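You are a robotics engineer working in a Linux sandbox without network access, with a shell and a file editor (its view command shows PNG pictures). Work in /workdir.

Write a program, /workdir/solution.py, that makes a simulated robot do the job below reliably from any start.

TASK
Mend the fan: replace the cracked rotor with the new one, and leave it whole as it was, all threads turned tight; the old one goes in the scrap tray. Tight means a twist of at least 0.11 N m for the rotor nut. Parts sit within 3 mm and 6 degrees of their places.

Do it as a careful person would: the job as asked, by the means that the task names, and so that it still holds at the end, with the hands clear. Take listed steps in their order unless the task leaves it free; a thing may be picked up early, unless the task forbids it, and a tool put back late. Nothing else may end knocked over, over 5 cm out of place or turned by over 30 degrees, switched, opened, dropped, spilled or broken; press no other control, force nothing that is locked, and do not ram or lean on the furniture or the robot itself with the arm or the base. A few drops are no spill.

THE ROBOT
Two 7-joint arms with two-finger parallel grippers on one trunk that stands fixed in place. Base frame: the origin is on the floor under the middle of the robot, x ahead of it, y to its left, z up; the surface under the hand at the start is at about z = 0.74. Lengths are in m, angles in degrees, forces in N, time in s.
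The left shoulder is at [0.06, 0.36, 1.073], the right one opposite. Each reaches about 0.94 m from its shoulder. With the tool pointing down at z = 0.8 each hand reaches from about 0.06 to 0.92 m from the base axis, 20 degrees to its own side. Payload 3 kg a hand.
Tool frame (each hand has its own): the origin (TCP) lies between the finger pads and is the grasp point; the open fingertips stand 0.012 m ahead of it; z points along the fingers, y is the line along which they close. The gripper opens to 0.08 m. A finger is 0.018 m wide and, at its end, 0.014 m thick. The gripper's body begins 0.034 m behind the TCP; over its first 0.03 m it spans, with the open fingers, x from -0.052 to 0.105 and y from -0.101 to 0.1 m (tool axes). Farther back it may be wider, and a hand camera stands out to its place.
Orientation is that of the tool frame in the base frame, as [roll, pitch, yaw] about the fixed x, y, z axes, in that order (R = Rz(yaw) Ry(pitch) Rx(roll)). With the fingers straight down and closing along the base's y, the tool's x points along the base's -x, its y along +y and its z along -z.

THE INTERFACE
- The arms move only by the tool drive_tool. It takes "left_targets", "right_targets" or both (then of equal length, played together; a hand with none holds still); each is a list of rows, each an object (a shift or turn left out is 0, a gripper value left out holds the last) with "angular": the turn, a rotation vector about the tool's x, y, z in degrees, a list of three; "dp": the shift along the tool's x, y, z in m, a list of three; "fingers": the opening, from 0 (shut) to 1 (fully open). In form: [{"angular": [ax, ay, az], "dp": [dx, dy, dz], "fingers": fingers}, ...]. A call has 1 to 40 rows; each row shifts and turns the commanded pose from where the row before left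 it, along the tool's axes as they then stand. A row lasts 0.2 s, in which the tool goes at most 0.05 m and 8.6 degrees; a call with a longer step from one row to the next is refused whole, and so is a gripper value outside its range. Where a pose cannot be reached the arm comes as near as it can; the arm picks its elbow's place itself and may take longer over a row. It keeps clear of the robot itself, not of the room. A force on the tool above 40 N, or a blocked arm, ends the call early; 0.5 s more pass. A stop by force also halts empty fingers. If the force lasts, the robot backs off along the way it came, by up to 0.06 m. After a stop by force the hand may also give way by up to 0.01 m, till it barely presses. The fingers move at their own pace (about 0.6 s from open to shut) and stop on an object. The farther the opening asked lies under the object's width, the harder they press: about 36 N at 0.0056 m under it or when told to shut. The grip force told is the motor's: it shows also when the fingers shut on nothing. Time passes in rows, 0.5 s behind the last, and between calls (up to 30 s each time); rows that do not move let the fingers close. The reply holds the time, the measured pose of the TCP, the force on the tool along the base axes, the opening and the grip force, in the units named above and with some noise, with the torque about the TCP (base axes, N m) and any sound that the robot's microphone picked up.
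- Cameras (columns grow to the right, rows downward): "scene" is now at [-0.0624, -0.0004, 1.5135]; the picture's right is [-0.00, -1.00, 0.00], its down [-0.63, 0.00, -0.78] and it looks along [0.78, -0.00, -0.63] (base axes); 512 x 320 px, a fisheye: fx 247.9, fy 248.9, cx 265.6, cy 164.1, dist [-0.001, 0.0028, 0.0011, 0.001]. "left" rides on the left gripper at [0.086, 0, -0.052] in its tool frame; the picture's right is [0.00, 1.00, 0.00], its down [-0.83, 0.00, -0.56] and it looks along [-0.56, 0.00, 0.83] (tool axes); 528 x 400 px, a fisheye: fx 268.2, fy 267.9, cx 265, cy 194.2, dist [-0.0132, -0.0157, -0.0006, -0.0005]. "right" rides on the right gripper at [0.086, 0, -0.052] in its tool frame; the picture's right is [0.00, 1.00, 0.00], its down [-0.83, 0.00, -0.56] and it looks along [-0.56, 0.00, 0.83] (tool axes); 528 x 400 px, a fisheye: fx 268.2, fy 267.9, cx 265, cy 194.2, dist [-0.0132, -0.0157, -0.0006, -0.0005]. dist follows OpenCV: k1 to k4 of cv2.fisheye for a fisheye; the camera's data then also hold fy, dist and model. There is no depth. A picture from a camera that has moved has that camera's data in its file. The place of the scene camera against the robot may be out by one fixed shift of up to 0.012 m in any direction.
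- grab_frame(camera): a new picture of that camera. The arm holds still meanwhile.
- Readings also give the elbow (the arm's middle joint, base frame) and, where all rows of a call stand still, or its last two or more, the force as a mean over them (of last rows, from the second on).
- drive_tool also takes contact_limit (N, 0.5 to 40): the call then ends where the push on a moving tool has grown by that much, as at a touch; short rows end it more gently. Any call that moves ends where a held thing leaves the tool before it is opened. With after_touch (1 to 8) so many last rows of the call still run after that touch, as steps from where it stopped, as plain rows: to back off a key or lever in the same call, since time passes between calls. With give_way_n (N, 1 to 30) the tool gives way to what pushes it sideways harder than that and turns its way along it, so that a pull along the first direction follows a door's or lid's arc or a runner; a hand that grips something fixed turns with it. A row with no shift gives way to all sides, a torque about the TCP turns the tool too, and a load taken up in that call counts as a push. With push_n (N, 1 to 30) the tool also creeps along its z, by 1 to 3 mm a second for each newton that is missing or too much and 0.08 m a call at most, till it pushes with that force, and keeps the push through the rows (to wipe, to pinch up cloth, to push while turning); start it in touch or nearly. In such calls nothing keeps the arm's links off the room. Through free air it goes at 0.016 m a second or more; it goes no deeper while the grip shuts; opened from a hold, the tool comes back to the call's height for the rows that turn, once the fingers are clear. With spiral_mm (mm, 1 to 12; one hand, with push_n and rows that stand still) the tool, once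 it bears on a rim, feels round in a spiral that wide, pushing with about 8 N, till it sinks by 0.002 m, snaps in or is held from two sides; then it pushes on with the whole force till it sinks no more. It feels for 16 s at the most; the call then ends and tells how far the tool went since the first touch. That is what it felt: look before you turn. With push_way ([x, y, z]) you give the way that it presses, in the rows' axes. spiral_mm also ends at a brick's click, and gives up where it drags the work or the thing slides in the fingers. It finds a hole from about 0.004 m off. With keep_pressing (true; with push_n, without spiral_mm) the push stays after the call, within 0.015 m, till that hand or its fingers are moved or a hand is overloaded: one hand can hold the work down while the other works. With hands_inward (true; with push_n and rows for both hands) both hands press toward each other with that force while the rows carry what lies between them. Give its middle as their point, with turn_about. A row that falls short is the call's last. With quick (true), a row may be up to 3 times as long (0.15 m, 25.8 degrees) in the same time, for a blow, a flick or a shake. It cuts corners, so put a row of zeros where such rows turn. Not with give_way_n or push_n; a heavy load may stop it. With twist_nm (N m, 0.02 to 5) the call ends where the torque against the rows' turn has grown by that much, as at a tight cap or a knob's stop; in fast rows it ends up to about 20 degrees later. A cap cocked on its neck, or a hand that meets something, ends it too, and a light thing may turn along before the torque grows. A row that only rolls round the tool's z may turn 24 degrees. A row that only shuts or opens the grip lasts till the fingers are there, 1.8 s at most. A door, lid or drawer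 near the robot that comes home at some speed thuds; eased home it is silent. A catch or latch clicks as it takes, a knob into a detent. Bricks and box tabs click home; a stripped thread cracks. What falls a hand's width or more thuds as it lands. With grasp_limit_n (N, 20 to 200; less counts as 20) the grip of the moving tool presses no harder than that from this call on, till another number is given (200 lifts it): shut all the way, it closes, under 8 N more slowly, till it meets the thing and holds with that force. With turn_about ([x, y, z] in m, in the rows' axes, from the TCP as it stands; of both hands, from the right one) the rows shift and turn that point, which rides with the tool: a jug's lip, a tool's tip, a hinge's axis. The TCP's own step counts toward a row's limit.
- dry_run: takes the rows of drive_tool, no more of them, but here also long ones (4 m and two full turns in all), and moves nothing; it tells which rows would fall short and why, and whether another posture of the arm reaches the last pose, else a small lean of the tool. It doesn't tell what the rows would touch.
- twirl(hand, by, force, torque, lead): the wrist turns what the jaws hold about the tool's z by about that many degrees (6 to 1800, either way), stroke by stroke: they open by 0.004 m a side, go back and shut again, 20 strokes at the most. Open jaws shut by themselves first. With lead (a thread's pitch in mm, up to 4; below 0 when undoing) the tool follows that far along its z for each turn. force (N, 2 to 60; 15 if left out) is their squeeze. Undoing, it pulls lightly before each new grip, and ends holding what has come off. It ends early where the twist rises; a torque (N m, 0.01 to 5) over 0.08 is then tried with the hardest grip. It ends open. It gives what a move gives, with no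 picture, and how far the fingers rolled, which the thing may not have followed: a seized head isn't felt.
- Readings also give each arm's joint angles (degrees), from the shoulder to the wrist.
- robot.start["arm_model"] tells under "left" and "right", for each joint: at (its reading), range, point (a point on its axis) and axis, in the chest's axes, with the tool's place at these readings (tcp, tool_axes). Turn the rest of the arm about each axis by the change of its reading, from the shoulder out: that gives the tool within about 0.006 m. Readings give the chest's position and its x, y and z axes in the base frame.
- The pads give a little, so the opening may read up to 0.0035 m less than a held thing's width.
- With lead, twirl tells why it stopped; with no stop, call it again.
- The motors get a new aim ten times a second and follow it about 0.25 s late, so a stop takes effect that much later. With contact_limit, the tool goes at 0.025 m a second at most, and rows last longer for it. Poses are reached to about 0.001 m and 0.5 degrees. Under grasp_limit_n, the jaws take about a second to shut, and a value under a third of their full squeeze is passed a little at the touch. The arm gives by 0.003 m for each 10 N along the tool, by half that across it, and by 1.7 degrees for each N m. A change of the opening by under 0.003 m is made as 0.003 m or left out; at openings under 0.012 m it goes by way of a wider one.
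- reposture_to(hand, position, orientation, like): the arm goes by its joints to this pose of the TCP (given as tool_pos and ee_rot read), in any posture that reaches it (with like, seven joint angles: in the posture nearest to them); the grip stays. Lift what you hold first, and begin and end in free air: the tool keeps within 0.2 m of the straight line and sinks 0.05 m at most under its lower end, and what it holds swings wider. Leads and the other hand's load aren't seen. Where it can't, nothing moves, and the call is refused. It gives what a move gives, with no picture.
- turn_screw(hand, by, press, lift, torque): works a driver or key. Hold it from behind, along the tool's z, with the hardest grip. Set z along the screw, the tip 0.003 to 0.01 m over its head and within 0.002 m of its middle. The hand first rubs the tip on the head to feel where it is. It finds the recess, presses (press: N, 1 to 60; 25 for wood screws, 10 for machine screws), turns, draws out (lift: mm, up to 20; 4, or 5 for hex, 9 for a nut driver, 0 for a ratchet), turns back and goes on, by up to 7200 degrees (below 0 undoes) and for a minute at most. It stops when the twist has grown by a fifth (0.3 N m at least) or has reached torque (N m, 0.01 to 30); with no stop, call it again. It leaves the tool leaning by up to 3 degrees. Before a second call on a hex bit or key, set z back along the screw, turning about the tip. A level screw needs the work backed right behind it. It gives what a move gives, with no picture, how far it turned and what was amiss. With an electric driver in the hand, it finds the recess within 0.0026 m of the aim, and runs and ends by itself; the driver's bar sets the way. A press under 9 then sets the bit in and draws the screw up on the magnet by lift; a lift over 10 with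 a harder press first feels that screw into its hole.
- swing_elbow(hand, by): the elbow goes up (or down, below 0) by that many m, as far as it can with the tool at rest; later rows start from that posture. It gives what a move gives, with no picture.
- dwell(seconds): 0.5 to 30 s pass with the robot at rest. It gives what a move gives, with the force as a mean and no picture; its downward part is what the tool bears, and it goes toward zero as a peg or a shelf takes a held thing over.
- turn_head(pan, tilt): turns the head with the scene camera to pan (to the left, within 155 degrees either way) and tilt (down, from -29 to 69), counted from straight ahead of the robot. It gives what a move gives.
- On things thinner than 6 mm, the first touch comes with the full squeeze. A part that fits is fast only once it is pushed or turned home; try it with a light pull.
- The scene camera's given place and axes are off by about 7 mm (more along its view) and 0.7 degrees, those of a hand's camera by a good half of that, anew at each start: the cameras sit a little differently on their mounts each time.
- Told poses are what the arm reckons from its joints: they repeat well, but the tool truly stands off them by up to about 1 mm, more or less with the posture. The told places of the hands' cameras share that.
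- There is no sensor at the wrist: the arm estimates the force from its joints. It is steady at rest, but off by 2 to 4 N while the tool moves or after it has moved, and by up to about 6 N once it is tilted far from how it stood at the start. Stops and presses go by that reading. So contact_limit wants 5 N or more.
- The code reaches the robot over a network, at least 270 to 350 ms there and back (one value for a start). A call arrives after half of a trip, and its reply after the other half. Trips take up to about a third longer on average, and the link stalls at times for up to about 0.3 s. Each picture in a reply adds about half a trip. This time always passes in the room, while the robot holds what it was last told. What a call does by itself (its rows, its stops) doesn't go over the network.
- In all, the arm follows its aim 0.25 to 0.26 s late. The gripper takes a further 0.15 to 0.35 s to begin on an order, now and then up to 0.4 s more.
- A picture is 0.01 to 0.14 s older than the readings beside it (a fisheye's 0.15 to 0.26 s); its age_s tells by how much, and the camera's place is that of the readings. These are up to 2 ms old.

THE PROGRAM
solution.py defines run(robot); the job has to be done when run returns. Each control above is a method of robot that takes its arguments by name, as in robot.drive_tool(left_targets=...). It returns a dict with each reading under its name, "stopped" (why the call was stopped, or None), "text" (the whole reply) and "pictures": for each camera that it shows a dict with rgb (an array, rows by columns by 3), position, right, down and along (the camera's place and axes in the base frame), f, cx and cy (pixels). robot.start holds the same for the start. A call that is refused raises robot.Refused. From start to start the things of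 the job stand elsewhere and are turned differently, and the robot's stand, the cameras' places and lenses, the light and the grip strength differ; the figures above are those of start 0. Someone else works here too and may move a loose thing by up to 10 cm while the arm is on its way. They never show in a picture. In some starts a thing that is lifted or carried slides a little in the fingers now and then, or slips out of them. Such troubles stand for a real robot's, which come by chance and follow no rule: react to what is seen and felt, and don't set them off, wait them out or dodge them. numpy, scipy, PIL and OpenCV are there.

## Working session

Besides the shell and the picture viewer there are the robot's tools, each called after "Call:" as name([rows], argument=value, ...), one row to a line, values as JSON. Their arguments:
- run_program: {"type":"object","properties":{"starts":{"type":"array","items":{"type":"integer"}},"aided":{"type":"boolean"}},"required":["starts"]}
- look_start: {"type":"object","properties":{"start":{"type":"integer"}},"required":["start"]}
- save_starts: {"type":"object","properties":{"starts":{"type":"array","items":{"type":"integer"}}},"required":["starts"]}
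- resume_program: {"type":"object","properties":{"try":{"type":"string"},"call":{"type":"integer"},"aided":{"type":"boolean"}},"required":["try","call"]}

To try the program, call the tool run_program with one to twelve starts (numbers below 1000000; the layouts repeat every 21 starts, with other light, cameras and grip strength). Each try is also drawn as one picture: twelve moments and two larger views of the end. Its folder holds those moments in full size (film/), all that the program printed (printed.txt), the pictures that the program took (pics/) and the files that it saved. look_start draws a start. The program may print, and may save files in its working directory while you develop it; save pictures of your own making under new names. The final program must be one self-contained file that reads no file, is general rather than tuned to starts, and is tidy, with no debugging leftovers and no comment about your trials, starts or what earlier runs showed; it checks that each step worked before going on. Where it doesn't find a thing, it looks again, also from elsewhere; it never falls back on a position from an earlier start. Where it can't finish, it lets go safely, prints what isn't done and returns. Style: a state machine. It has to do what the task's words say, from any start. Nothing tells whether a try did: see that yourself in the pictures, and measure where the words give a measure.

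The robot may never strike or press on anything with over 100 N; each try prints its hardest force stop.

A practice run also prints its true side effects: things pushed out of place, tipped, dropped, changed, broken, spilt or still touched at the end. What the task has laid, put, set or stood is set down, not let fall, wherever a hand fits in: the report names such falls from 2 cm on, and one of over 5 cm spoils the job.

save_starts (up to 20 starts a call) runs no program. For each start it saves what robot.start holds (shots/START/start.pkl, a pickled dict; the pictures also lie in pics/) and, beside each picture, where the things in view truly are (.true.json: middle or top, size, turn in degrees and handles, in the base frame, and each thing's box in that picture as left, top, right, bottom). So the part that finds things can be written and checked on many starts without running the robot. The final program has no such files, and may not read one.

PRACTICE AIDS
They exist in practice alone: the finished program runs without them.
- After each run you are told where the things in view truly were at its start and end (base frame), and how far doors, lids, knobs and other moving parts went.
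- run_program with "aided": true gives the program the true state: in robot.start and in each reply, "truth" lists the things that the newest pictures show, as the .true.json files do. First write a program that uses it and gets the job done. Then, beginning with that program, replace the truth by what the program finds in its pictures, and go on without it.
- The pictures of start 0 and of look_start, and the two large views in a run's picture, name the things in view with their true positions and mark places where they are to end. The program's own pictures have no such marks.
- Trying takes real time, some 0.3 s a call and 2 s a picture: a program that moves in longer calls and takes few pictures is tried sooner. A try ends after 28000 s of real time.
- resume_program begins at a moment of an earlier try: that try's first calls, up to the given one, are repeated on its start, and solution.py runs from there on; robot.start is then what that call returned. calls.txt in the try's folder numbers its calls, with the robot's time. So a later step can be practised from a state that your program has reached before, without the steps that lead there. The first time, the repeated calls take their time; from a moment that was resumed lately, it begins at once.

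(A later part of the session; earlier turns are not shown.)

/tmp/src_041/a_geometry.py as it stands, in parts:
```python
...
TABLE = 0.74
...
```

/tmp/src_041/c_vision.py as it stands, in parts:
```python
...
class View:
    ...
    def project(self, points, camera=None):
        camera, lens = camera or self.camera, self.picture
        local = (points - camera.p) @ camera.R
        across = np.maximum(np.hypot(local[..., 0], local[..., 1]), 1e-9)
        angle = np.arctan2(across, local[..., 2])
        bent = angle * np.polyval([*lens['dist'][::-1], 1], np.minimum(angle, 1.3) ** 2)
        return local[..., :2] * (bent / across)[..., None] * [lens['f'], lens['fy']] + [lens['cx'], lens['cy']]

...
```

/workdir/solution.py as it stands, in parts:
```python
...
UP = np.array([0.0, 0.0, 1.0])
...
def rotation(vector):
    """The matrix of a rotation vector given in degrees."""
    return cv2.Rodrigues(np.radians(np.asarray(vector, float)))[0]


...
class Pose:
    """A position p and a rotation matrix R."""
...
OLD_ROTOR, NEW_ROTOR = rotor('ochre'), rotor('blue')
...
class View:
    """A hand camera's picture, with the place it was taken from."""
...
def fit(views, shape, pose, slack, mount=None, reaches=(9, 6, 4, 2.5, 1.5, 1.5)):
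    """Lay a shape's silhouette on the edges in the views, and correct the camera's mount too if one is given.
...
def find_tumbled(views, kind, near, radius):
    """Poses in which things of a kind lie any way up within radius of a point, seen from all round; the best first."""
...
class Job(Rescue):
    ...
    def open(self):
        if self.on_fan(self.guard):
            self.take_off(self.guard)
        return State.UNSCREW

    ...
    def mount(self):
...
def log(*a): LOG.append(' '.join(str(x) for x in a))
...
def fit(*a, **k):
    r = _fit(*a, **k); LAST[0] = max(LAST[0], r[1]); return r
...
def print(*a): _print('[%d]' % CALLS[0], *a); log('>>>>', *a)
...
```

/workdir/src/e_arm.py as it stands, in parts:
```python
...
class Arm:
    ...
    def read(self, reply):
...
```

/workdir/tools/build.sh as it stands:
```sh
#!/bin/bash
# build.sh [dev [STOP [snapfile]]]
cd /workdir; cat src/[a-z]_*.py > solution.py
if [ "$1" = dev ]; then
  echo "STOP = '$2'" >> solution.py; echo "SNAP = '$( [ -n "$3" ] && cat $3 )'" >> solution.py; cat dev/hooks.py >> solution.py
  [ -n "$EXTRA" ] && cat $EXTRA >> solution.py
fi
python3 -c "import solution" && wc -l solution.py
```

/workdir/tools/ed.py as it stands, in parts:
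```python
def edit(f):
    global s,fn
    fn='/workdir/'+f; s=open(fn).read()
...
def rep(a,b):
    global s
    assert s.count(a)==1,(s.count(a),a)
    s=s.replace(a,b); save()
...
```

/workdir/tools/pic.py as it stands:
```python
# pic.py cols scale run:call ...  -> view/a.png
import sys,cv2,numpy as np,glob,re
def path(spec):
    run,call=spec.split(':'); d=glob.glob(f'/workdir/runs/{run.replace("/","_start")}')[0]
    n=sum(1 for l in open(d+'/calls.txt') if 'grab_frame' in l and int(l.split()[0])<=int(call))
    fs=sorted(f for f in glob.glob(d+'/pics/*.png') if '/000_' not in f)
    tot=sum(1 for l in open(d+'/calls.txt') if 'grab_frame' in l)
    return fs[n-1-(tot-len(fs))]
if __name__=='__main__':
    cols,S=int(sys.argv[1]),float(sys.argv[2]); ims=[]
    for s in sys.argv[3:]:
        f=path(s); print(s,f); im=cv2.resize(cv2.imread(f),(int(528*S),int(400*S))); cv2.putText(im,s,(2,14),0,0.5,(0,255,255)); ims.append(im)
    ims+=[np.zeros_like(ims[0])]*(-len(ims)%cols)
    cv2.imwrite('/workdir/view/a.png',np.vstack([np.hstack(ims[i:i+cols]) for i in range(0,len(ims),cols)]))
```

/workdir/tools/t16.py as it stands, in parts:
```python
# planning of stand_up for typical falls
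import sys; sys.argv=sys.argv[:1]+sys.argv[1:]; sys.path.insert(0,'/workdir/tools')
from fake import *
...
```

```bash
cd /workdir; tools/build.sh; cat tools/lg.sh; bash tools/lg.sh 042/10 276 312 | cut -c1-210; python3 tools/pic.py 3 0.7 042/10:285 042/10:295 042/10:297 042/10:299 042/10:301 042/10:310 >/dev/null
```

```text
1802 solution.py
#!/bin/bash
# lg.sh run/start from to [width]
f=/workdir/runs/${1/\//_start}/log.txt
awk -v a=$2 -v b=$3 '/^[0-9]+ /{n=$1} n>=a && n<=b' $f | grep -v -e '^      T' -e grab_frame | cut -c1-${4:-200}
276 920.3 L pick.settle.feel [0.5986,-0.069,0.7884] [180.0,-0.1,166.3] [-0.4,1.1,-0.1] Mz -0.13 o 0.0591 g 0.0 
277 921.4 L pick.settle.feel [0.5982,-0.0698,0.7885] [180.0,-0.2,166.3] [0.0,1.7,-0.1] Mz -0.06 o 0.0591 g 0.1 
278 923.2 L pick.sink.feel [0.5979,-0.0693,0.7691] [180.0,-0.1,166.3] [-0.2,-0.4,0.9] Mz 0.02 o 0.0591 g 0.0 
279 925.4 L pick.grasp.jaws [0.5979,-0.0692,0.7689] [180.0,-0.1,166.3] [-0.2,-0.3,0.9] Mz 0.01 o 0.036 g 33.6 
      hold new rotor [-0.3  0.2 28.7] d [-0.   0.2 -0.2] [ 0.  -0.1  0.2] [ 0.5982 -0.0691  0.7402] yaw 1.3 tilt 0.1 q 1.00
281 927.6 L obtain.pick.move [0.5981,-0.0695,0.789] [180.0,-0.1,166.3] [0.2,0.8,-2.0] Mz 0.07 o 0.037 g 0.1 
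282 928.6 L carry.follow.move [0.5979,-0.0695,0.7925] [180.0,-0.1,166.3] [-0.4,1.3,-1.9] Mz 0.03 o 0.0 g 25.3 stopped in row 1 (left hand): the held thing left the tool; the commanded pose is now the 
283 930.2 R follow.move.halted [0.4961,-0.4164,1.039] [-179.7,0.2,179.7] [1.1,-2.5,0.2] Mz 0.01 o 0.0488 g 0.1 
>>>> While trying to put the new rotor on: the new rotor slipped out of the fingers.
284 934.2 L travel.follow.move [0.6852,0.1577,1.0008] [-180.0,-0.1,162.2] [-0.3,0.5,-0.2] Mz 0.05 o 0.0799 g 0.1 
      spot fan True [0.7094 0.1501 0.74  ] yaw 0.0 tilt 0.0 q 0.85
286 938.7 L travel.follow.move [0.5002,0.4187,1.0401] [180.0,0.0,180.0] [0.1,0.7,-0.2] Mz 0.12 o 0.0799 g 0.0 
287 942.3 R travel.follow.move [0.5792,-0.0479,1.0172] [-179.7,0.5,133.2] [-1.0,-2.4,-1.4] Mz 0.14 o 0.0799 g 0.1 
289 946.6 R travel.follow.move [0.5776,-0.0853,1.0697] [179.8,0.2,-141.7] [1.0,-1.2,-0.9] Mz 0.1 o 0.0799 g 0.0 
291 951.0 R travel.follow.move [0.6115,-0.0904,1.0097] [-179.8,0.1,-56.6] [-0.1,-1.4,-0.8] Mz -0.01 o 0.0799 g 0.1 
293 955.3 R travel.follow.move [0.6202,-0.0577,1.0392] [-179.7,-0.2,28.2] [1.4,-1.3,-0.8] Mz -0.02 o 0.0799 g 0.0 
295 968.8 R travel.follow.move [0.5933,-0.06,0.911] [179.7,0.0,133.0] [-0.7,-1.5,-0.2] Mz 0.05 o 0.0799 g 0.1 
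296 972.0 R travel.follow.move [0.5938,-0.0593,0.8156] [179.7,0.0,133.0] [-0.9,-2.0,0.2] Mz 0.1 o 0.0799 g 0.1 
298 980.5 R travel.follow.move [0.5929,-0.0806,0.8157] [179.6,0.2,-137.0] [-0.6,-1.3,-2.2] Mz 0.19 o 0.0799 g 0.0 
300 989.1 R travel.follow.move [0.6141,-0.0809,0.816] [180.0,0.1,-47.1] [1.0,-1.7,-1.1] Mz 0.04 o 0.0799 g 0.1 
302 997.2 R travel.follow.move [0.6168,-0.063,0.8161] [-179.8,-0.4,27.9] [0.2,-1.0,-0.9] Mz 0.08 o 0.0799 g 0.1 
      search new rotor [ 0.6043 -0.0716  0.7593] yaw -42.7 tilt 179.8 [ 0.0011  0.0027 -1.    ] q 1.00
304 1010.7 R travel.follow.move [0.5818,-0.028,0.8142] [-179.8,-41.6,-61.5] [1.6,0.2,-0.8] Mz -0.01 o 0.0799 g 0.0 
305 1012.5 R travel.follow.move [0.5815,-0.0276,0.7852] [-179.8,-41.5,-61.4] [1.3,-0.4,-0.1] Mz 0.0 o 0.0799 g 0.0 
306 1017.1 R stand_up.stretch_to.feel [0.581,-0.0269,0.7554] [-179.9,-41.6,-61.4] [0.8,-0.7,-0.5] Mz 0.04 o 0.0799 g 0.3 TOUCH
307 1018.7 R stand_up.grasp.jaws [0.5807,-0.0267,0.7554] [-179.5,-41.8,-61.7] [-0.3,-1.3,1.4] Mz 0.04 o 0.0 g 26.1 heard: thud
308 1020.3 R stand_up.grasp.jaws [0.5809,-0.0266,0.7556] [-179.6,-41.8,-61.6] [1.0,-0.5,-0.4] Mz 0.06 o 0.0772 g 0.1 
>>>> While trying to put the new rotor on: the fingers missed the new rotor.
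309 1026.0 R travel.follow.move [0.499,-0.4184,1.0388] [179.9,-0.1,-179.9] [1.2,-1.5,-0.4] Mz 0.04 o 0.0772 g 0.0 
310 1029.5 L travel.follow.move [0.686,0.1569,1.0006] [179.9,0.0,162.1] [0.4,2.6,-0.1] Mz 0.09 o 0.0799 g 0.1 
      spot fan True [0.7093 0.15   0.74  ] yaw -0.0 tilt 0.0 q 0.85
312 1033.3 L travel.follow.move [0.4998,0.4189,1.0394] [179.9,0.0,179.8] [-0.2,1.8,-0.3] Mz 0.11 o 0.0799 g 0.1 
```

View /workdir/view/a.png

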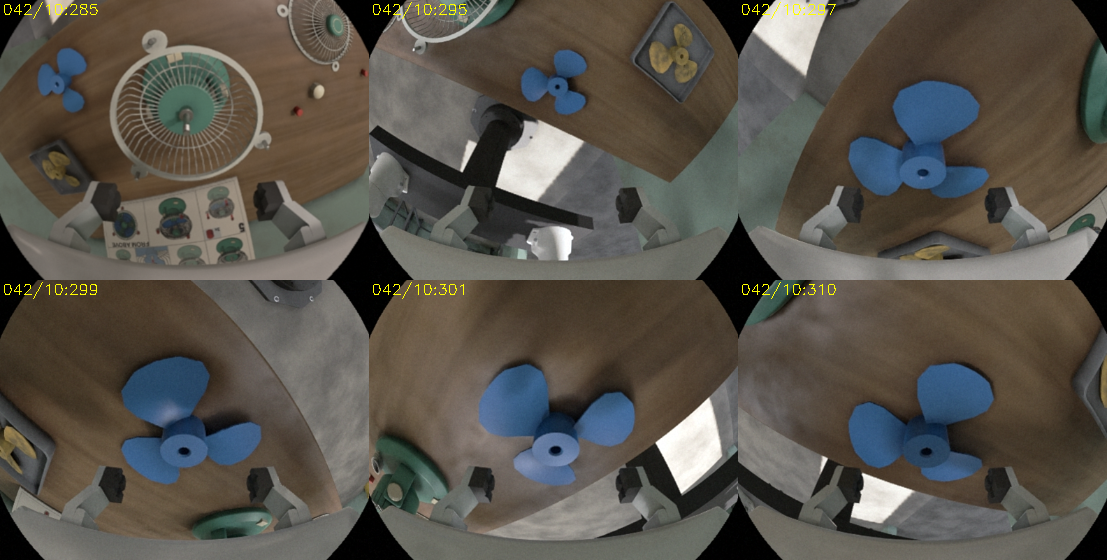

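```bash
cd /workdir; cat src/c_vision.py
```

```text
# ---------------------------------------------------------------- vision

def ramp(value, low, high):
    return np.clip((value - low) / (high - low), 0, 1)


# How well a pixel fits a colour, from the logarithms of its red and its blue over its green.
TINTS = {
    'red': lambda r, b: ramp(r, 0.33, 0.6),
    'green': lambda r, b: ramp(-r, 0.08, 0.25) * ramp(-b, -0.15, -0.03),
    'blue': lambda r, b: ramp(b, 0.06, 0.22),
    'ochre': lambda r, b: ramp(-b - r, 0.08, 0.24) * ramp(r, 0.0, 0.08),
    'cream': lambda r, b: ramp(-r, -0.15, -0.09) * ramp(r, -0.16, -0.08) * (0.2 + 0.8 * ramp(r - b, 0.01, 0.08)),
    'grey': lambda r, b: ramp(b - r, -0.26, -0.1) * ramp(r, -0.22, -0.12),
    'wood': lambda r, b: ramp(r, 0.06, 0.12) * ramp(-r, -0.5, -0.4) * ramp(b + r, -0.2, -0.12) * ramp(-b, 0.02, 0.08),
}
EDGE_COLOURS = np.array([[0.2, 0.35, 0.1], [1.0, -1.0, 0.0], [0.4, 0.4, -0.8]], np.float32)


def sample(image, uv):
    uv = np.asarray(uv, np.float32)
    return cv2.remap(image, uv[..., 0], uv[..., 1], cv2.INTER_LINEAR)


class View:
    """A hand camera's picture, with the place it was taken from."""

    def __init__(self, picture, tool, opening, mount):
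        self.picture, self.tool = picture, tool
        axes = np.column_stack([picture[key] for key in ('right', 'down', 'along')])
        self.told = Pose(picture['position'], Rotation.from_matrix(axes).as_matrix())
        self.camera, self.calibrated = self.told @ (mount or Pose()), mount is not None
        rgb = np.asarray(picture['rgb'], np.float32)
        height, width = rgb.shape[:2]
        housing = rgb[-16:, np.r_[width // 5:width * 3 // 10, width * 7 // 10:width * 4 // 5]]
        white = np.median(housing.reshape(-1, 3), axis=0) + 1
        rgb = rgb * (white[1] / white)
        self.colours = rgb @ EDGE_COLOURS.T
        logs = np.log(cv2.GaussianBlur(rgb, (0, 0), 0.8) + 4)
        self.clear = self.unhidden(height, width, opening)
        self.chroma = self.without_cast(logs[..., 0] - logs[..., 1], logs[..., 2] - logs[..., 1])
        self.tints = {}

    def without_cast(self, r, b):
        """Green light on the housing, which serves as white, leaves a purple cast; the table's wood shows how much."""
        wood = (TINTS['wood'](r, b) * self.clear > 0.5) & (r - b > 0.33)
        cast = max(np.median((r + b)[wood]) / 2 + 0.01, 0) if wood.mean() > 0.03 else 0
        return r - cast, b - cast

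    def unhidden(self, height, width, opening):
        """1 where neither the lens barrel nor the gripper hides the scene."""
        mask = np.zeros((height, width), np.float32)
        cv2.circle(mask, (round(self.picture['cx']), round(self.picture['cy'])), round(self.picture['f']), 1, -1)
        edge = self.project(self.tool([(0.034, y, -0.031) for y in np.linspace(-0.1, 0.1, 15)]))
        cv2.fillPoly(mask, [np.vstack([edge, [(width, height), (0, height)]]).astype(np.int32)], 0)
        for side in (-1, 1):
            for section in zip(FINGER[:-1], FINGER[1:]):
                corners = [(x, side * (opening / 2 + y), z)
                           for z, inner, outer in section for y in (inner, outer) for x in (-0.0105, 0.0105)]
                cv2.fillConvexPoly(mask, cv2.convexHull(self.project(self.tool(corners)).astype(np.int32)), 0)
        return mask

    def in_tool_frame(self):
        view = copy.copy(self)
        view.camera = self.tool.inverse() @ self.camera
        return view

    def tint(self, name):
        if name not in self.tints:
            self.tints[name] = TINTS[name](*self.chroma).astype(np.float32)
        return self.tints[name]

    def project(self, points, camera=None):
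        camera, lens = camera or self.camera, self.picture
        local = (points - camera.p) @ camera.R
        across = np.maximum(np.hypot(local[..., 0], local[..., 1]), 1e-9)
        angle = np.arctan2(across, local[..., 2])
        bent = angle * np.polyval([*lens['dist'][::-1], 1], np.minimum(angle, 1.3) ** 2)
        return local[..., :2] * (bent / across)[..., None] * [lens['f'], lens['fy']] + [lens['cx'], lens['cy']]

    def from_above(self, tint, cells, z):
        """A tint as it lies on a level grid at height z, and where that grid is seen."""
        uv = self.project(cells + UP * z)
        seen = sample(self.clear, uv)
        return sample(self.tint(tint), uv) * seen, seen

    def outline(self, shape, pose, spacing=3.0):
        """Points along a shape's visible silhouette: in its frame, in the picture, their normals and tints."""
        loops = []
        for tint, points in shape:
            rays = unit(pose(points) - self.camera.p)
            middle = unit(rays.mean(axis=0))
            right = unit(np.cross(middle, self.camera.R[:, 1] + 1e-4))
            flat = np.column_stack([rays @ right, rays @ np.cross(middle, right)]) / (rays @ middle)[:, None]
            order = cv2.convexHull(flat.astype(np.float32), returnPoints=False)[:, 0]
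            loop = points[np.append(order, order[0])]
            length = np.append(0, np.linalg.norm(np.diff(self.project(pose(loop)), axis=0), axis=1).cumsum())
            stops = np.linspace(0, length[-1], int(np.clip(length[-1] / spacing, 12, 300)), endpoint=False)
            loop = np.column_stack([np.interp(stops, length, column) for column in loop.T])
            loops.append((tint, loop, self.project(pose(loop))))
        found = []
        for tint, loop, uv in loops:
            if tint is None:
                continue
            free = self.clear.copy()
            for other, _, cover in loops:
                if cover is not uv and (other == tint or tint == 'grey'):
                    cv2.fillPoly(free, [cover.round().astype(np.int32)], 0)
            along = unit(np.roll(uv, -1, axis=0) - np.roll(uv, 1, axis=0))
            normal = np.column_stack([along[:, 1], -along[:, 0]])
            seen = sample(free, [uv, uv + 2 * normal]).min(axis=0) > 0.99
            if seen.any():
                found.append((tint, loop[seen], uv[seen], normal[seen]))
        return found

    def edges(self, shape, pose, reach):
        """For points of the silhouette, the edge found within reach pixels and how sure it is."""
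        steps = np.arange(-reach - 1.5, reach + 1.6, 0.5)
        found = [np.zeros((0, 8))]
        for tint, points, uv, normal in self.outline(shape, pose):
            line = uv[:, None] + steps[:, None] * normal[:, None]
            beside = normal[:, None, ::-1] * [1, -1]
            inside = sum(sample(self.tint(tint), line + k * beside) for k in (-1, 0, 1)) / 3
            if reach > 3:
                slope = inside[:, :-4] - inside[:, 4:]
                sure = ramp(slope.max(axis=1), 0.15, 0.45)
            else:
                colour = sum(sample(self.colours, line + k * beside) for k in (-1, 0, 1)) / 3
                contrast = colour[:, :4].mean(axis=1) - colour[:, -4:].mean(axis=1)
                level = np.einsum('nkc,nc->nk', colour, unit(contrast))
                slope = level[:, :-4] + level[:, 1:-3] - level[:, 3:-1] - level[:, 4:]
                sure = ramp(slope.max(axis=1), 5, 20) * ramp(inside[:, :5].max(axis=1), 0.1, 0.5)
            offsets = steps[2:-2]
            peak = 1 + (slope * (1 - 0.4 * (offsets / offsets[-1]) ** 2))[:, 1:-1].argmax(axis=1)
            before, top, after = (slope[np.arange(len(uv)), peak + k] for k in (-1, 0, 1))
            sharpness = np.maximum(2 * top - before - after, 1e-6)
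            shift = offsets[peak] + np.clip(0.25 * (after - before) / sharpness, -0.5, 0.5)
            found.append(np.column_stack([points, uv + shift[:, None] * normal, normal, sure]))
        return np.split(np.vstack(found), [3, 5, 7], axis=1)


# How far a fit may shift (m) and turn (degrees) a thing, or a camera on its mount.
STANDING = np.array([0.01, 0.01, 0, 0, 0, 10])
ROUGH = np.array([0.01, 0.01, 0.005, 0, 0, 10])
GRIPPED = np.array([0.003, 0.0005, 0.0002, 0.3, 0.3, 4])
SLID = np.array([0.0004, 0.0004, 0.003, 1, 1.5, 4])
THREADED = np.array([0.0003, 0.0003, 0.004, 0, 0, 0])
MOUNT = np.array([0.004, 0.004, 0.004, 0.4, 0.4, 0.4])


def fit(views, shape, pose, slack, mount=None, reaches=(9, 6, 4, 2.5, 1.5, 1.5)):
    """Lay a shape's silhouette on the edges in the views, and correct the camera's mount too if one is given.

    Gives the pose, the share of the silhouette that lies on edges, and the mount.
    """
    scale = np.concatenate([slack, MOUNT * (mount is not None)])
    loose = np.flatnonzero(scale)
    state = np.zeros(12)

    def misses(state, edges):
        step = state * scale
        moved, seat = pose.nudged(step[:6]), mount and mount.nudged(step[6:])
        return np.concatenate([((view.project(moved(points), seat and view.told @ seat) - uv) * normal).sum(axis=1)
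                               for view, (points, uv, normal, _) in zip(views, edges)])

    for reach in reaches:
        for view in views if mount else ():
            view.camera = view.told @ mount.nudged((state * scale)[6:])
        edges = [view.edges(shape, pose.nudged((state * scale)[:6]), reach) for view in views]
        sure = np.concatenate([edge[3][:, 0] for edge in edges])
        if len(sure) < 12:
            return pose, 0.0, mount
        for _ in range(3):
            miss = misses(state, edges)
            slopes = np.column_stack([(misses(state + 0.01 * np.eye(12)[k], edges) - miss) / 0.01 for k in loose])
            weight = sure / (1 + (miss / (0.4 * reach)) ** 2) ** 2 / reach ** 2
            normal = slopes.T @ (slopes * weight[:, None]) + np.eye(len(loose))
            state[loose] -= np.linalg.solve(normal, slopes.T @ (miss * weight) + state[loose])
    step = state * scale
    tolerance = np.interp(np.linalg.norm(pose.p - views[0].camera.p), (0.12, 0.17), (1.2, 0.9))
    match = np.mean((sure > 0.3) & (np.abs(misses(state, edges)) < tolerance))
    return pose.nudged(step[:6]), match, mount and mount.nudged(step[6:])


def grid(middle, radius, cell):
    steps = np.arange(-round(radius / cell), round(radius / cell) + 1) * cell
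    x, y = np.meshgrid(middle[0] + steps, middle[1] + steps, indexing='ij')
    return np.stack([x, y, np.zeros_like(x)], axis=-1)


def guesses(view, kind, near, radius, z, cell=0.003):
    """The likeliest upright poses at height z within radius of a point, going by the kind's marks."""
    margin = math.ceil(0.15 / cell)
    cells = grid(near, radius + margin * cell, cell)
    inner = cells[margin:-margin, margin:-margin]
    size = len(inner)
    yaws = np.arange(0, kind.period or 1, 6)
    score = np.zeros((len(yaws), size, size), np.float32)
    for tint, points, weight in kind.marks:
        image, seen = view.from_above(tint, cells, z + points[0, 2])
        image = (image + 0.4 * (1 - seen)) * (weight / len(points))
        for layer, yaw in zip(score, yaws):
            for i, j, _ in (points @ spin(yaw).T / cell).round().astype(int) + margin:
                layer += image[i:i + size, j:j + size]
    best = score.max(axis=0)
    for _ in range(5):
        i, j = np.unravel_index(best.argmax(), best.shape)
        if best[i, j] < 0.25:
            return
        yield upright(inner[i, j], z, yaws[score[:, i, j].argmax()])
        best[np.linalg.norm(inner - inner[i, j], axis=-1) < 0.02] = 0


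def find(view, kind, expected, radius):
    """Poses in which things of a kind stand upright, as high as expected and within radius of it; the nearest first."""
    found, rises = [], (0,) if view.calibrated else (0, -0.012, 0.012)
    likely = [guess for rise in rises for guess in guesses(view, kind, expected.p, radius, expected.p[2] + rise)]
    for guess in [expected, *likely]:
        for slack in (STANDING, ROUGH) if view.calibrated else (ROUGH,):
            pose, match, _ = fit([view], kind.shape, guess, slack)
            around = view.project(pose(np.vstack([points for _, points, _ in kind.marks])))
            if match > (0.5 if sample(view.clear, [around]).mean() > 0.75 else 0.75 if guess is expected else 1):
                found.append((apart(pose.p, expected.p) - 0.1 * match, pose))
                break
    return [pose for _, pose in sorted(found, key=lambda entry: entry[0])]


def find_mount(views, kind, expected):
    """Fit a standing thing and the camera's mount together, starting from where each view alone puts the thing."""
    slopes, shifts = [0.1 * np.eye(5)], [np.zeros(5)]
    for view in views:
        for pose in find(view, kind, expected, 0.05)[:1]:
            slopes.append(np.column_stack([np.eye(3)[:, :2], -view.told.R]))
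            shifts.append(pose.p - expected.p)
    x, y, *offset = np.linalg.lstsq(np.vstack(slopes), np.concatenate(shifts), rcond=None)[0]
    pose, mount = expected + (x, y, 0), Pose(offset)
    for _ in range(2):
        pose, match, mount = fit(views, kind.shape, pose, STANDING, mount)
    return pose, match, mount


def tumbled_guesses(views, kind, near, radius, cell=0.004):
    """The likeliest poses, at any height and turned any way, within radius of a point; the best first."""
    cells, heights = grid(near, radius + kind.radius, cell), np.arange(TABLE - 0.02, TABLE + 0.24, cell)
    volumes = {}
    for tint in {tint for tint, _, _ in kind.marks}:
        total, seen = sum(np.stack([view.from_above(tint, cells, z) for z in heights], axis=-1) for view in views)
        volumes[tint] = total / np.maximum(seen, len(views) - 1)
    corner, last = cells[0, 0] + UP * heights[0], np.array(total.shape) - 1
    hull, marks = kind.hull[::4], kind.marks
    if kind.small:
        middle = hull.mean(axis=0)
        marks = [(marks[0][0], middle + (hull - middle) * scale, weight) for scale, weight in ((0.75, 1), (1.5, -1))]

    def merit(p, R):
        score = -50 * np.maximum(TABLE - 0.003 - p[:, 2] - (R[:, 2] @ hull.T).min(axis=1), 0)
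        for tint, points, weight in marks:
            index = np.clip((p[:, None] + points @ R.swapaxes(1, 2) - corner) / cell + 0.5, 0, last).astype(int)
            score += weight * volumes[tint][tuple(index.T)].mean(axis=0)
        return score

    random = np.random.default_rng(0)
    tint, points, _ = marks[0]
    odds = volumes[tint].astype(float).ravel() ** 6 + 1e-12
    voxels = np.column_stack(np.unravel_index(random.choice(len(odds), 150000, p=odds / odds.sum()), total.shape))
    R = Rotation.random(len(voxels), random).as_matrix()
    p = corner + voxels * cell - np.einsum('nij,nj->ni', R, random.choice(points, len(R)))
    for count, shift in [(4000, 0.006)] * 12 + [(1500, 0.002)] * 12:
        score = merit(p, R)
        keep = score.argsort()[::-1][:count]
        p, R, score = p[keep], R[keep], score[keep]
        trial = (p + random.normal(0, shift, p.shape),
                 Rotation.from_rotvec(random.normal(0, 20 * shift, p.shape)).as_matrix() @ R)
        better = merit(*trial) > score
        p[better], R[better] = trial[0][better], trial[1][better]
    middles = p + R @ points.mean(axis=0)
    for _ in range(30):
        best = score.argmax()
        if score[best] < 0.15:
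            return
        yield Pose(p[best], R[best])
        close = np.linalg.norm(middles - middles[best], axis=1) < 0.02
        score[close] -= np.where(R[close, :, 2] @ R[best, :, 2] > 0.8, 1, 0.02)


def bore_down(views, kind, pose):
    """A small part's pose, turned end over end if the dark bore shows at its top or is missing from its underside."""
    evidence = 0.0
    for view, (z, facing) in itertools.product(views, ((0, -1), (kind.height, 1))):
        square_on = facing * unit(view.camera.p - pose(UP * z)) @ pose.R[:, 2]
        bore, wall = (np.median(sample(view.colours, [view.project(pose(ring(radius, z)))])[..., 0])
                      for radius in (0.0015, 0.0055))
        evidence += facing * ramp(square_on, 0.2, 0.6) * (1 - 2 * ramp((wall + 2) / (bore + 2), 1.12, 1.36))
    return pose if evidence >= 0 else pose @ Pose(UP * kind.height, rotation([180, 0, 0]))


def find_tumbled(views, kind, near, radius):
    """Poses in which things of a kind lie any way up within radius of a point, seen from all round; the best first."""
    found, slack = [], np.repeat([0.004, 0.3 / kind.radius], 3)
    for guess in tumbled_guesses(views, kind, near, radius):
        pose, match, _ = fit(views, kind.shape, guess, slack, reaches=(12, 9, 6, 4, 4, 2.5, 1.5, 1.5))
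        if kind.small and match > 0.2:
            pose, match, _ = fit(views, kind.shape, bore_down(views, kind, pose), slack)
            pose = bore_down(views, kind, pose)
        if match > 0.45:
            found.append((match, pose))
    return [pose for _, pose in sorted(found, key=lambda entry: -entry[0])]
```

```bash
cd /workdir; grep -H "search .*rotor" runs/*/log.txt | sed 's/runs.//;s/.log.txt: *search//' | cut -c1-130 | awk '{print}' | tail -50
```

```text
021_start104 cracked rotor [0.7087 0.198  0.8515] yaw 31.3 tilt 0.3 [0.0048 0.0035 1.    ] q 0.82
021_start104 cracked rotor [0.7089 0.1979 0.8516] yaw 31.2 tilt 0.1 [0.0023 0.0012 1.    ] q 0.78
021_start105 cracked rotor [0.7101 0.1517 0.8516] yaw 30.7 tilt 0.2 [0.0017 0.0037 1.    ] q 0.81
022_start11 new rotor [ 0.8107 -0.041   0.7401] yaw 60.4 tilt 0.4 [0.0063 0.     1.    ] q 1.00
022_start11 new rotor [ 0.7011 -0.1063  0.7394] yaw 17.6 tilt 0.3 [0.0015 0.0052 1.    ] q 1.00
022_start6 cracked rotor [0.7593 0.0986 0.8518] yaw 29.9 tilt 0.1 [0.0022 0.0001 1.    ] q 0.79
022_start7 cracked rotor [0.7184 0.1584 0.8812] yaw 22.5 tilt 11.1 [ 0.0545 -0.1839  0.9814] q 0.78
022_start7 cracked rotor [ 0.6024 -0.17    0.7395] yaw 15.4 tilt 0.3 [ 0.0005 -0.005   1.    ] q 0.92
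022_start8 new rotor [ 0.8413 -0.0633  0.7404] yaw 29.4 tilt 0.4 [0.0037 0.0054 1.    ] q 1.00
022_start8 new rotor [0.6942 0.1246 0.8535] yaw -5.0 tilt 21.0 [0.2903 0.2091 0.9338] q 0.95
022_start8 new rotor [ 0.5796 -0.0708  0.7406] yaw -45.5 tilt 0.5 [0.0076 0.0032 1.    ] q 0.99
022_start8 new rotor [ 0.5757 -0.076   0.7595] yaw -17.8 tilt 179.9 [ 0.0005 -0.0008 -1.    ] q 0.99
022_start8 new rotor [0.6269 0.0152 0.7397] yaw -0.1 tilt 0.1 [-0.0013 -0.0012  1.    ] q 0.99
022_start8 new rotor [0.6318 0.0079 0.7397] yaw -3.9 tilt 0.1 [-0.0007 -0.0011  1.    ] q 0.95
024_start6 cracked rotor [ 0.7428 -0.0711  0.7702] yaw -0.8 tilt 174.6 [-0.0658 -0.067  -0.9956] q 0.78
024_start6 cracked rotor [ 0.5917 -0.1971  0.7396] yaw 121.1 tilt 0.5 [ 0.0084 -0.0025  1.    ] q 0.63
024_start7 new rotor [0.7047 0.1702 0.8538] yaw 15.6 tilt 20.8 [0.1946 0.2976 0.9346] q 0.98
024_start7 new rotor [ 0.6002 -0.0094  0.7395] yaw -59.9 tilt 0.2 [0.004  0.0013 1.    ] q 0.99
028_start5 new rotor [0.7106 0.0315 0.7401] yaw 23.8 tilt 0.1 [0.001  0.0001 1.    ] q 1.00
028_start8 new rotor [0.6664 0.0005 0.7688] yaw -56.0 tilt 179.8 [ 0.0005  0.0027 -1.    ] q 0.93
028_start8 new rotor [0.7749 0.0188 0.7688] yaw -22.5 tilt 179.5 [ 0.0075 -0.0041 -1.    ] q 1.00
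029_start8 new rotor [0.7748 0.019  0.7684] yaw 13.6 tilt 179.4 [ 0.0108 -0.0021 -0.9999] q 0.90
029_start8 new rotor [ 0.5846 -0.0501  0.7399] yaw 22.7 tilt 0.2 [-0.0035  0.0023  1.    ] q 0.99
040_start27 new rotor [ 0.7067 -0.0994  0.7404] yaw 87.8 tilt 0.2 [0.0001 0.0041 1.    ] q 0.99
040_start34 cracked rotor [ 0.6432 -0.0655  0.7397] yaw 29.1 tilt 0.2 [0.     0.0028 1.    ] q 0.83
040_start36 new rotor [0.7223 0.0037 0.7399] yaw 111.9 tilt 0.3 [0.005  0.0001 1.    ] q 0.99
042_start10 new rotor [ 0.6043 -0.0716  0.7593] yaw -42.7 tilt 179.8 [ 0.0011  0.0027 -1.    ] q 1.00
042_start16 new rotor [ 0.6771 -0.051   0.7384] yaw 80.3 tilt 0.1 [-0.0001  0.0021  1.    ] q 0.98
042_start16 new rotor [ 0.677  -0.0512  0.7384] yaw 80.4 tilt 0.1 [0.     0.0017 1.    ] q 0.98
042_start16 new rotor [ 0.677  -0.0512  0.7382] yaw 80.3 tilt 0.2 [0.001  0.0034 1.    ] q 0.98
042_start16 new rotor [ 0.6773 -0.0509  0.7383] yaw 81.9 tilt 0.1 [0.0016 0.002  1.    ] q 0.97
042_start16 new rotor [ 0.6775 -0.0508  0.7382] yaw 82.5 tilt 0.2 [0.0013 0.0033 1.    ] q 0.99
042_start8 cracked rotor [0.7123 0.1219 0.8532] yaw 28.9 tilt 20.7 [0.1203 0.332  0.9356] q 0.84
042_start8 cracked rotor [ 0.737  -0.0516  0.7588] yaw 172.5 tilt 179.7 [-0.0045  0.0031 -1.    ] q 0.90
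042_start8 cracked rotor [ 0.7467 -0.048   0.7398] yaw 177.0 tilt 0.3 [ 0.0037 -0.0028  1.    ] q 0.89
042_start9 new rotor [ 0.6184 -0.0266  0.74  ] yaw 97.2 tilt 0.4 [0.002  0.0067 1.    ] q 1.00
```

```bash
cd /workdir; cat > tools/views.py <<'E'
# views.py: rebuild Views from a dev run's log
import sys,json,re,glob,cv2; sys.path.insert(0,'/workdir')
from solution import *
import solution as S
np.set_printoptions(suppress=True,precision=4)
def load(run):
    d='/workdir/runs/'+run.replace('/','_start'); tool={}; mount={}; out={}; searches=[]
    files=sorted(f for f in glob.glob(d+'/pics/*.json') if '/000_' not in f and 'true' not in f)
    cams=[(f,json.load(open(f))) for f in files]; k=0
    for l in open(d+'/log.txt'):
        w=l.split()
        if len(w)>10 and w[2] in 'LR' and w[0].isdigit():
            tool['left' if w[2]=='L' else 'right']=(Pose(json.loads(w[4]),Rotation.from_euler('xyz',json.loads(w[5]),degrees=True).as_matrix()),float(w[10]))
        elif w[:1]==['mount']:
            a,b=[json.loads(x) for x in re.findall(r'\[[^\]]*,[^\]]*\]',l)[:2]]; mount[w[1]]=Pose(np.array(a)/1000,rotation(b))
        elif w[:1]==['search']:
            searches.append((l.split('[')[0].replace('search','').strip(),np.array(l.split('[')[1].split(']')[0].split(),float),float(l.split('tilt')[1].split()[0]),list(out)[-4:]))
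        elif len(w)>2 and w[1]=='grab_frame' and w[2] in tool:
            T,o=tool[w[2]]
            for i in range(k,min(k+6,len(cams))):
                f,J=cams[i]
                if f.endswith(w[2]+'.json') and np.linalg.norm(T((0.086,0,-0.052))-J['position'])<0.02: out[int(w[0])]=(f,J,T,o,mount.get(w[2])); k=i+1; break
    def view(n):
        f,J,T,o,m=out[n]; return View({**J,'rgb':cv2.imread(f[:-5]+'.png')[...,::-1]},T,o,m)
    return view,out,searches
E
cat > tools/t21.py <<'E'
import sys; sys.path.insert(0,'/workdir/tools')
from views import *
for run in sys.argv[1:]:
    view,out,searches=load(run)
    for name,p,tilt,calls in searches:
        if 'rotor' not in name: continue
        K=NEW_ROTOR if 'new' in name else OLD_ROTOR; V=[view(c) for c in calls]
        F=find_tumbled(V,K,p,0.025); slack=np.repeat([0.004,0.3/K.radius],3)
        if not F: print(run,calls,'none'); continue
        r=[fit(V,K.shape,g,slack)[:2] for g in (F[0],F[0]@Pose(UP*0.019,rotation([180,0,0])))]
        print(run,calls[0],name[:3],'was %.4f %.0f'%(p[2],tilt),'n',len(F),'up',sum(f.tilt<90 for f in F),*['| z %.4f t %.0f m %.2f'%(a.p[2],a.tilt,m) for a,m in r],flush=True)
E
OMP_NUM_THREADS=1 timeout 560 python3 tools/t21.py 042/10 042/8 042/9 022/7 022/8 024/6 024/7 028/8 040/34 021/104
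```

```text
042/10 297 new was 0.7593 180 n 2 up 1 | z 0.7593 t 180 m 0.62 | z 0.7402 t 0 m 0.62
042/8 364 cra was 0.8532 21 n 2 up 1 | z 0.8532 t 21 m 0.74 | z 0.8711 t 159 m 0.67
042/8 397 cra was 0.7588 180 n 2 up 1 | z 0.7588 t 180 m 0.54 | z 0.7398 t 1 m 0.53
042/8 423 cra was 0.7398 0 n 2 up 1 | z 0.7398 t 0 m 0.54 | z 0.7588 t 180 m 0.52
042/9 204 new was 0.7400 0 n 2 up 1 | z 0.7400 t 0 m 0.79 | z 0.7591 t 180 m 0.72
022/7 178 cra was 0.8812 11 n 2 up 1 | z 0.8812 t 11 m 0.74 | z 0.8995 t 170 m 0.68
022/7 317 cra was 0.7395 0 n 2 up 1 | z 0.7586 t 180 m 0.55 | z 0.7395 t 0 m 0.55
022/8 46 new was 0.7404 0 n 3 up 2 | z 0.7402 t 0 m 0.99 | z 0.7593 t 180 m 0.92
022/8 227 new was 0.8535 21 n 2 up 1 | z 0.8535 t 21 m 0.84 | z 0.8712 t 159 m 0.71
022/8 256 new was 0.7406 0 n 2 up 1 | z 0.7406 t 0 m 0.68 | z 0.7595 t 180 m 0.66
022/8 290 new was 0.7595 180 n 3 up 2 | z 0.7595 t 180 m 0.63 | z 0.7405 t 0 m 0.61
022/8 319 new was 0.7397 0 n 2 up 1 | z 0.7397 t 0 m 0.83 | z 0.7586 t 180 m 0.78
022/8 348 new was 0.7397 0 n 2 up 1 | z 0.7397 t 0 m 0.89 | z 0.7587 t 180 m 0.84
024/6 164 cra was 0.7702 175 n 2 up 1 | z 0.7702 t 175 m 0.68 | z 0.7513 t 5 m 0.63
024/6 191 cra was 0.7396 0 n 2 up 1 | z 0.7397 t 0 m 0.64 | z 0.7588 t 180 m 0.62
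024/7 201 new was 0.8538 21 n 2 up 1 | z 0.8539 t 21 m 0.74 | z 0.8717 t 159 m 0.67
024/7 229 new was 0.7395 0 n 2 up 1 | z 0.7395 t 0 m 0.79 | z 0.7585 t 180 m 0.76
028/8 193 new was 0.7688 180 n 2 up 1 | z 0.7688 t 180 m 0.87 | z 0.7499 t 0 m 0.79
028/8 220 new was 0.7688 180 n 3 up 2 | z 0.7688 t 179 m 0.78 | z 0.7500 t 0 m 0.74
040/34 421 cra was 0.7397 0 n 2 up 1 | z 0.7397 t 0 m 0.75 | z 0.7588 t 180 m 0.69
021/104 171 cra was 0.8515 0 n 2 up 1 | z 0.8515 t 0 m 0.67 | z 0.8702 t 179 m 0.58
021/104 205 cra was 0.8516 0 n 2 up 1 | z 0.8516 t 0 m 0.67 | z 0.8703 t 179 m 0.56
```

```bash
cd /workdir; python3 - <<'E'
exec(open('tools/ed.py').read())
edit('src/c_vision.py')
rep('''        if match > 0.45:
''','''        if match > 0.45 and pose(kind.hull)[:, 2].min() > TABLE - 0.004:
''')
E
tools/build.sh; cat > tools/pv.py <<'E'
# pv.py run cols scale from to [x y z] -> view/a.png
import sys; sys.path.insert(0,'/workdir/tools')
from views import *
run,cols,Sc,a,b=sys.argv[1],int(sys.argv[2]),float(sys.argv[3]),int(sys.argv[4]),int(sys.argv[5]); P=np.array(sys.argv[6:],float)
view,out,_=load(run); ims=[]
for n in out:
    if a<=n<=b:
        im=cv2.imread(out[n][0][:-5]+'.png')
        if len(P): cv2.circle(im,tuple(int(x) for x in view(n).project(P)),18,(0,255,255),1)
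        im=cv2.resize(im,None,fx=Sc,fy=Sc,interpolation=cv2.INTER_AREA); cv2.putText(im,str(n),(2,14),0,0.5,(0,255,255)); ims.append(im)
ims+=[np.zeros_like(ims[0])]*(-len(ims)%cols)
cv2.imwrite('/workdir/view/a.png',np.vstack([np.hstack(ims[i:i+cols]) for i in range(0,len(ims),cols)]))
E
bash tools/lg.sh 042/2 63 92 120; python3 tools/pv.py 042/2 4 0.65 65 91 0.827 0.1 0.749
```

```text
1802 solution.py
63 157.6 R set_down.carry.halted [0.4992,-0.4203,1.0402] [-179.9,0.0,-179.7] [-1.8,-0.7,-0.3] Mz 0.01 o 0.0 g 28.1 
>>>> While trying to pull the clips off: the clip slipped out of the fingers.
64 160.5 L travel.follow.move [0.6851,0.1093,0.9993] [179.7,-0.1,158.7] [2.4,0.9,-0.1] Mz 0.01 o 0.08 g 0.1 
      spot fan True [0.7095 0.1009 0.74  ] yaw 0.4 tilt 0.0 q 0.87
66 164.8 L travel.follow.move [0.7793,0.0914,1.0201] [179.8,0.3,-123.6] [1.2,-1.1,0.2] Mz 0.18 o 0.08 g 0.0 
68 169.2 L travel.follow.move [0.7771,0.1206,1.0695] [179.6,0.1,151.5] [2.2,-0.7,-1.0] Mz 0.2 o 0.08 g 0.0 
70 173.6 L travel.follow.move [0.7957,0.1352,1.0097] [179.8,-0.3,66.5] [2.9,0.5,-1.6] Mz 0.04 o 0.08 g 0.2 
72 178.0 L travel.follow.move [0.7806,0.115,1.0389] [-179.8,0.1,-18.6] [0.8,-0.1,-0.4] Mz 0.27 o 0.08 g 0.0 
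74 187.4 L travel.follow.move [0.4981,0.4181,1.0395] [179.8,0.4,-179.8] [1.4,-1.6,-0.8] Mz 0.19 o 0.08 g 0.0 
75 191.3 R travel.follow.move [0.59,-0.0018,1.0196] [180.0,-0.1,136.8] [-1.1,0.0,-0.2] Mz 0.09 o 0.08 g 0.0 
77 195.7 R travel.follow.move [0.5895,-0.0357,1.0695] [-179.9,0.1,-138.1] [0.0,1.0,-1.5] Mz 0.11 o 0.08 g 0.0 
79 200.0 R travel.follow.move [0.6235,-0.0393,1.0095] [179.8,-0.2,-53.0] [-0.5,1.1,-1.1] Mz 0.07 o 0.08 g 0.1 
81 204.3 R travel.follow.move [0.6298,-0.0057,1.0381] [-179.8,0.2,31.9] [0.0,1.8,-1.6] Mz 0.09 o 0.08 g 0.1 
83 214.1 R travel.follow.move [0.4996,-0.42,1.0394] [-179.8,0.1,-179.9] [-0.9,0.9,-1.2] Mz -0.03 o 0.08 g 0.0 
84 218.1 L travel.follow.move [0.5701,-0.0174,1.0164] [179.8,0.2,-139.0] [2.1,-0.4,-0.2] Mz 0.17 o 0.08 g 0.1 
86 222.5 L travel.follow.move [0.5717,0.0184,1.071] [-180.0,0.3,135.8] [1.9,-1.3,-1.2] Mz 0.14 o 0.08 g 0.1 
88 226.9 L travel.follow.move [0.6056,0.0201,1.0103] [179.8,0.0,50.7] [1.0,1.4,-2.8] Mz 0.11 o 0.08 g 0.1 
90 231.3 L travel.follow.move [0.6103,-0.013,1.0405] [-179.9,-0.1,-34.1] [2.3,-1.4,-1.0] Mz -0.01 o 0.08 g 0.0 
92 242.2 L travel.follow.move [0.5989,0.228,1.0189] [-179.8,0.2,-116.4] [1.9,-0.9,-2.0] Mz 0.04 o 0.08 g 0.0 
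```

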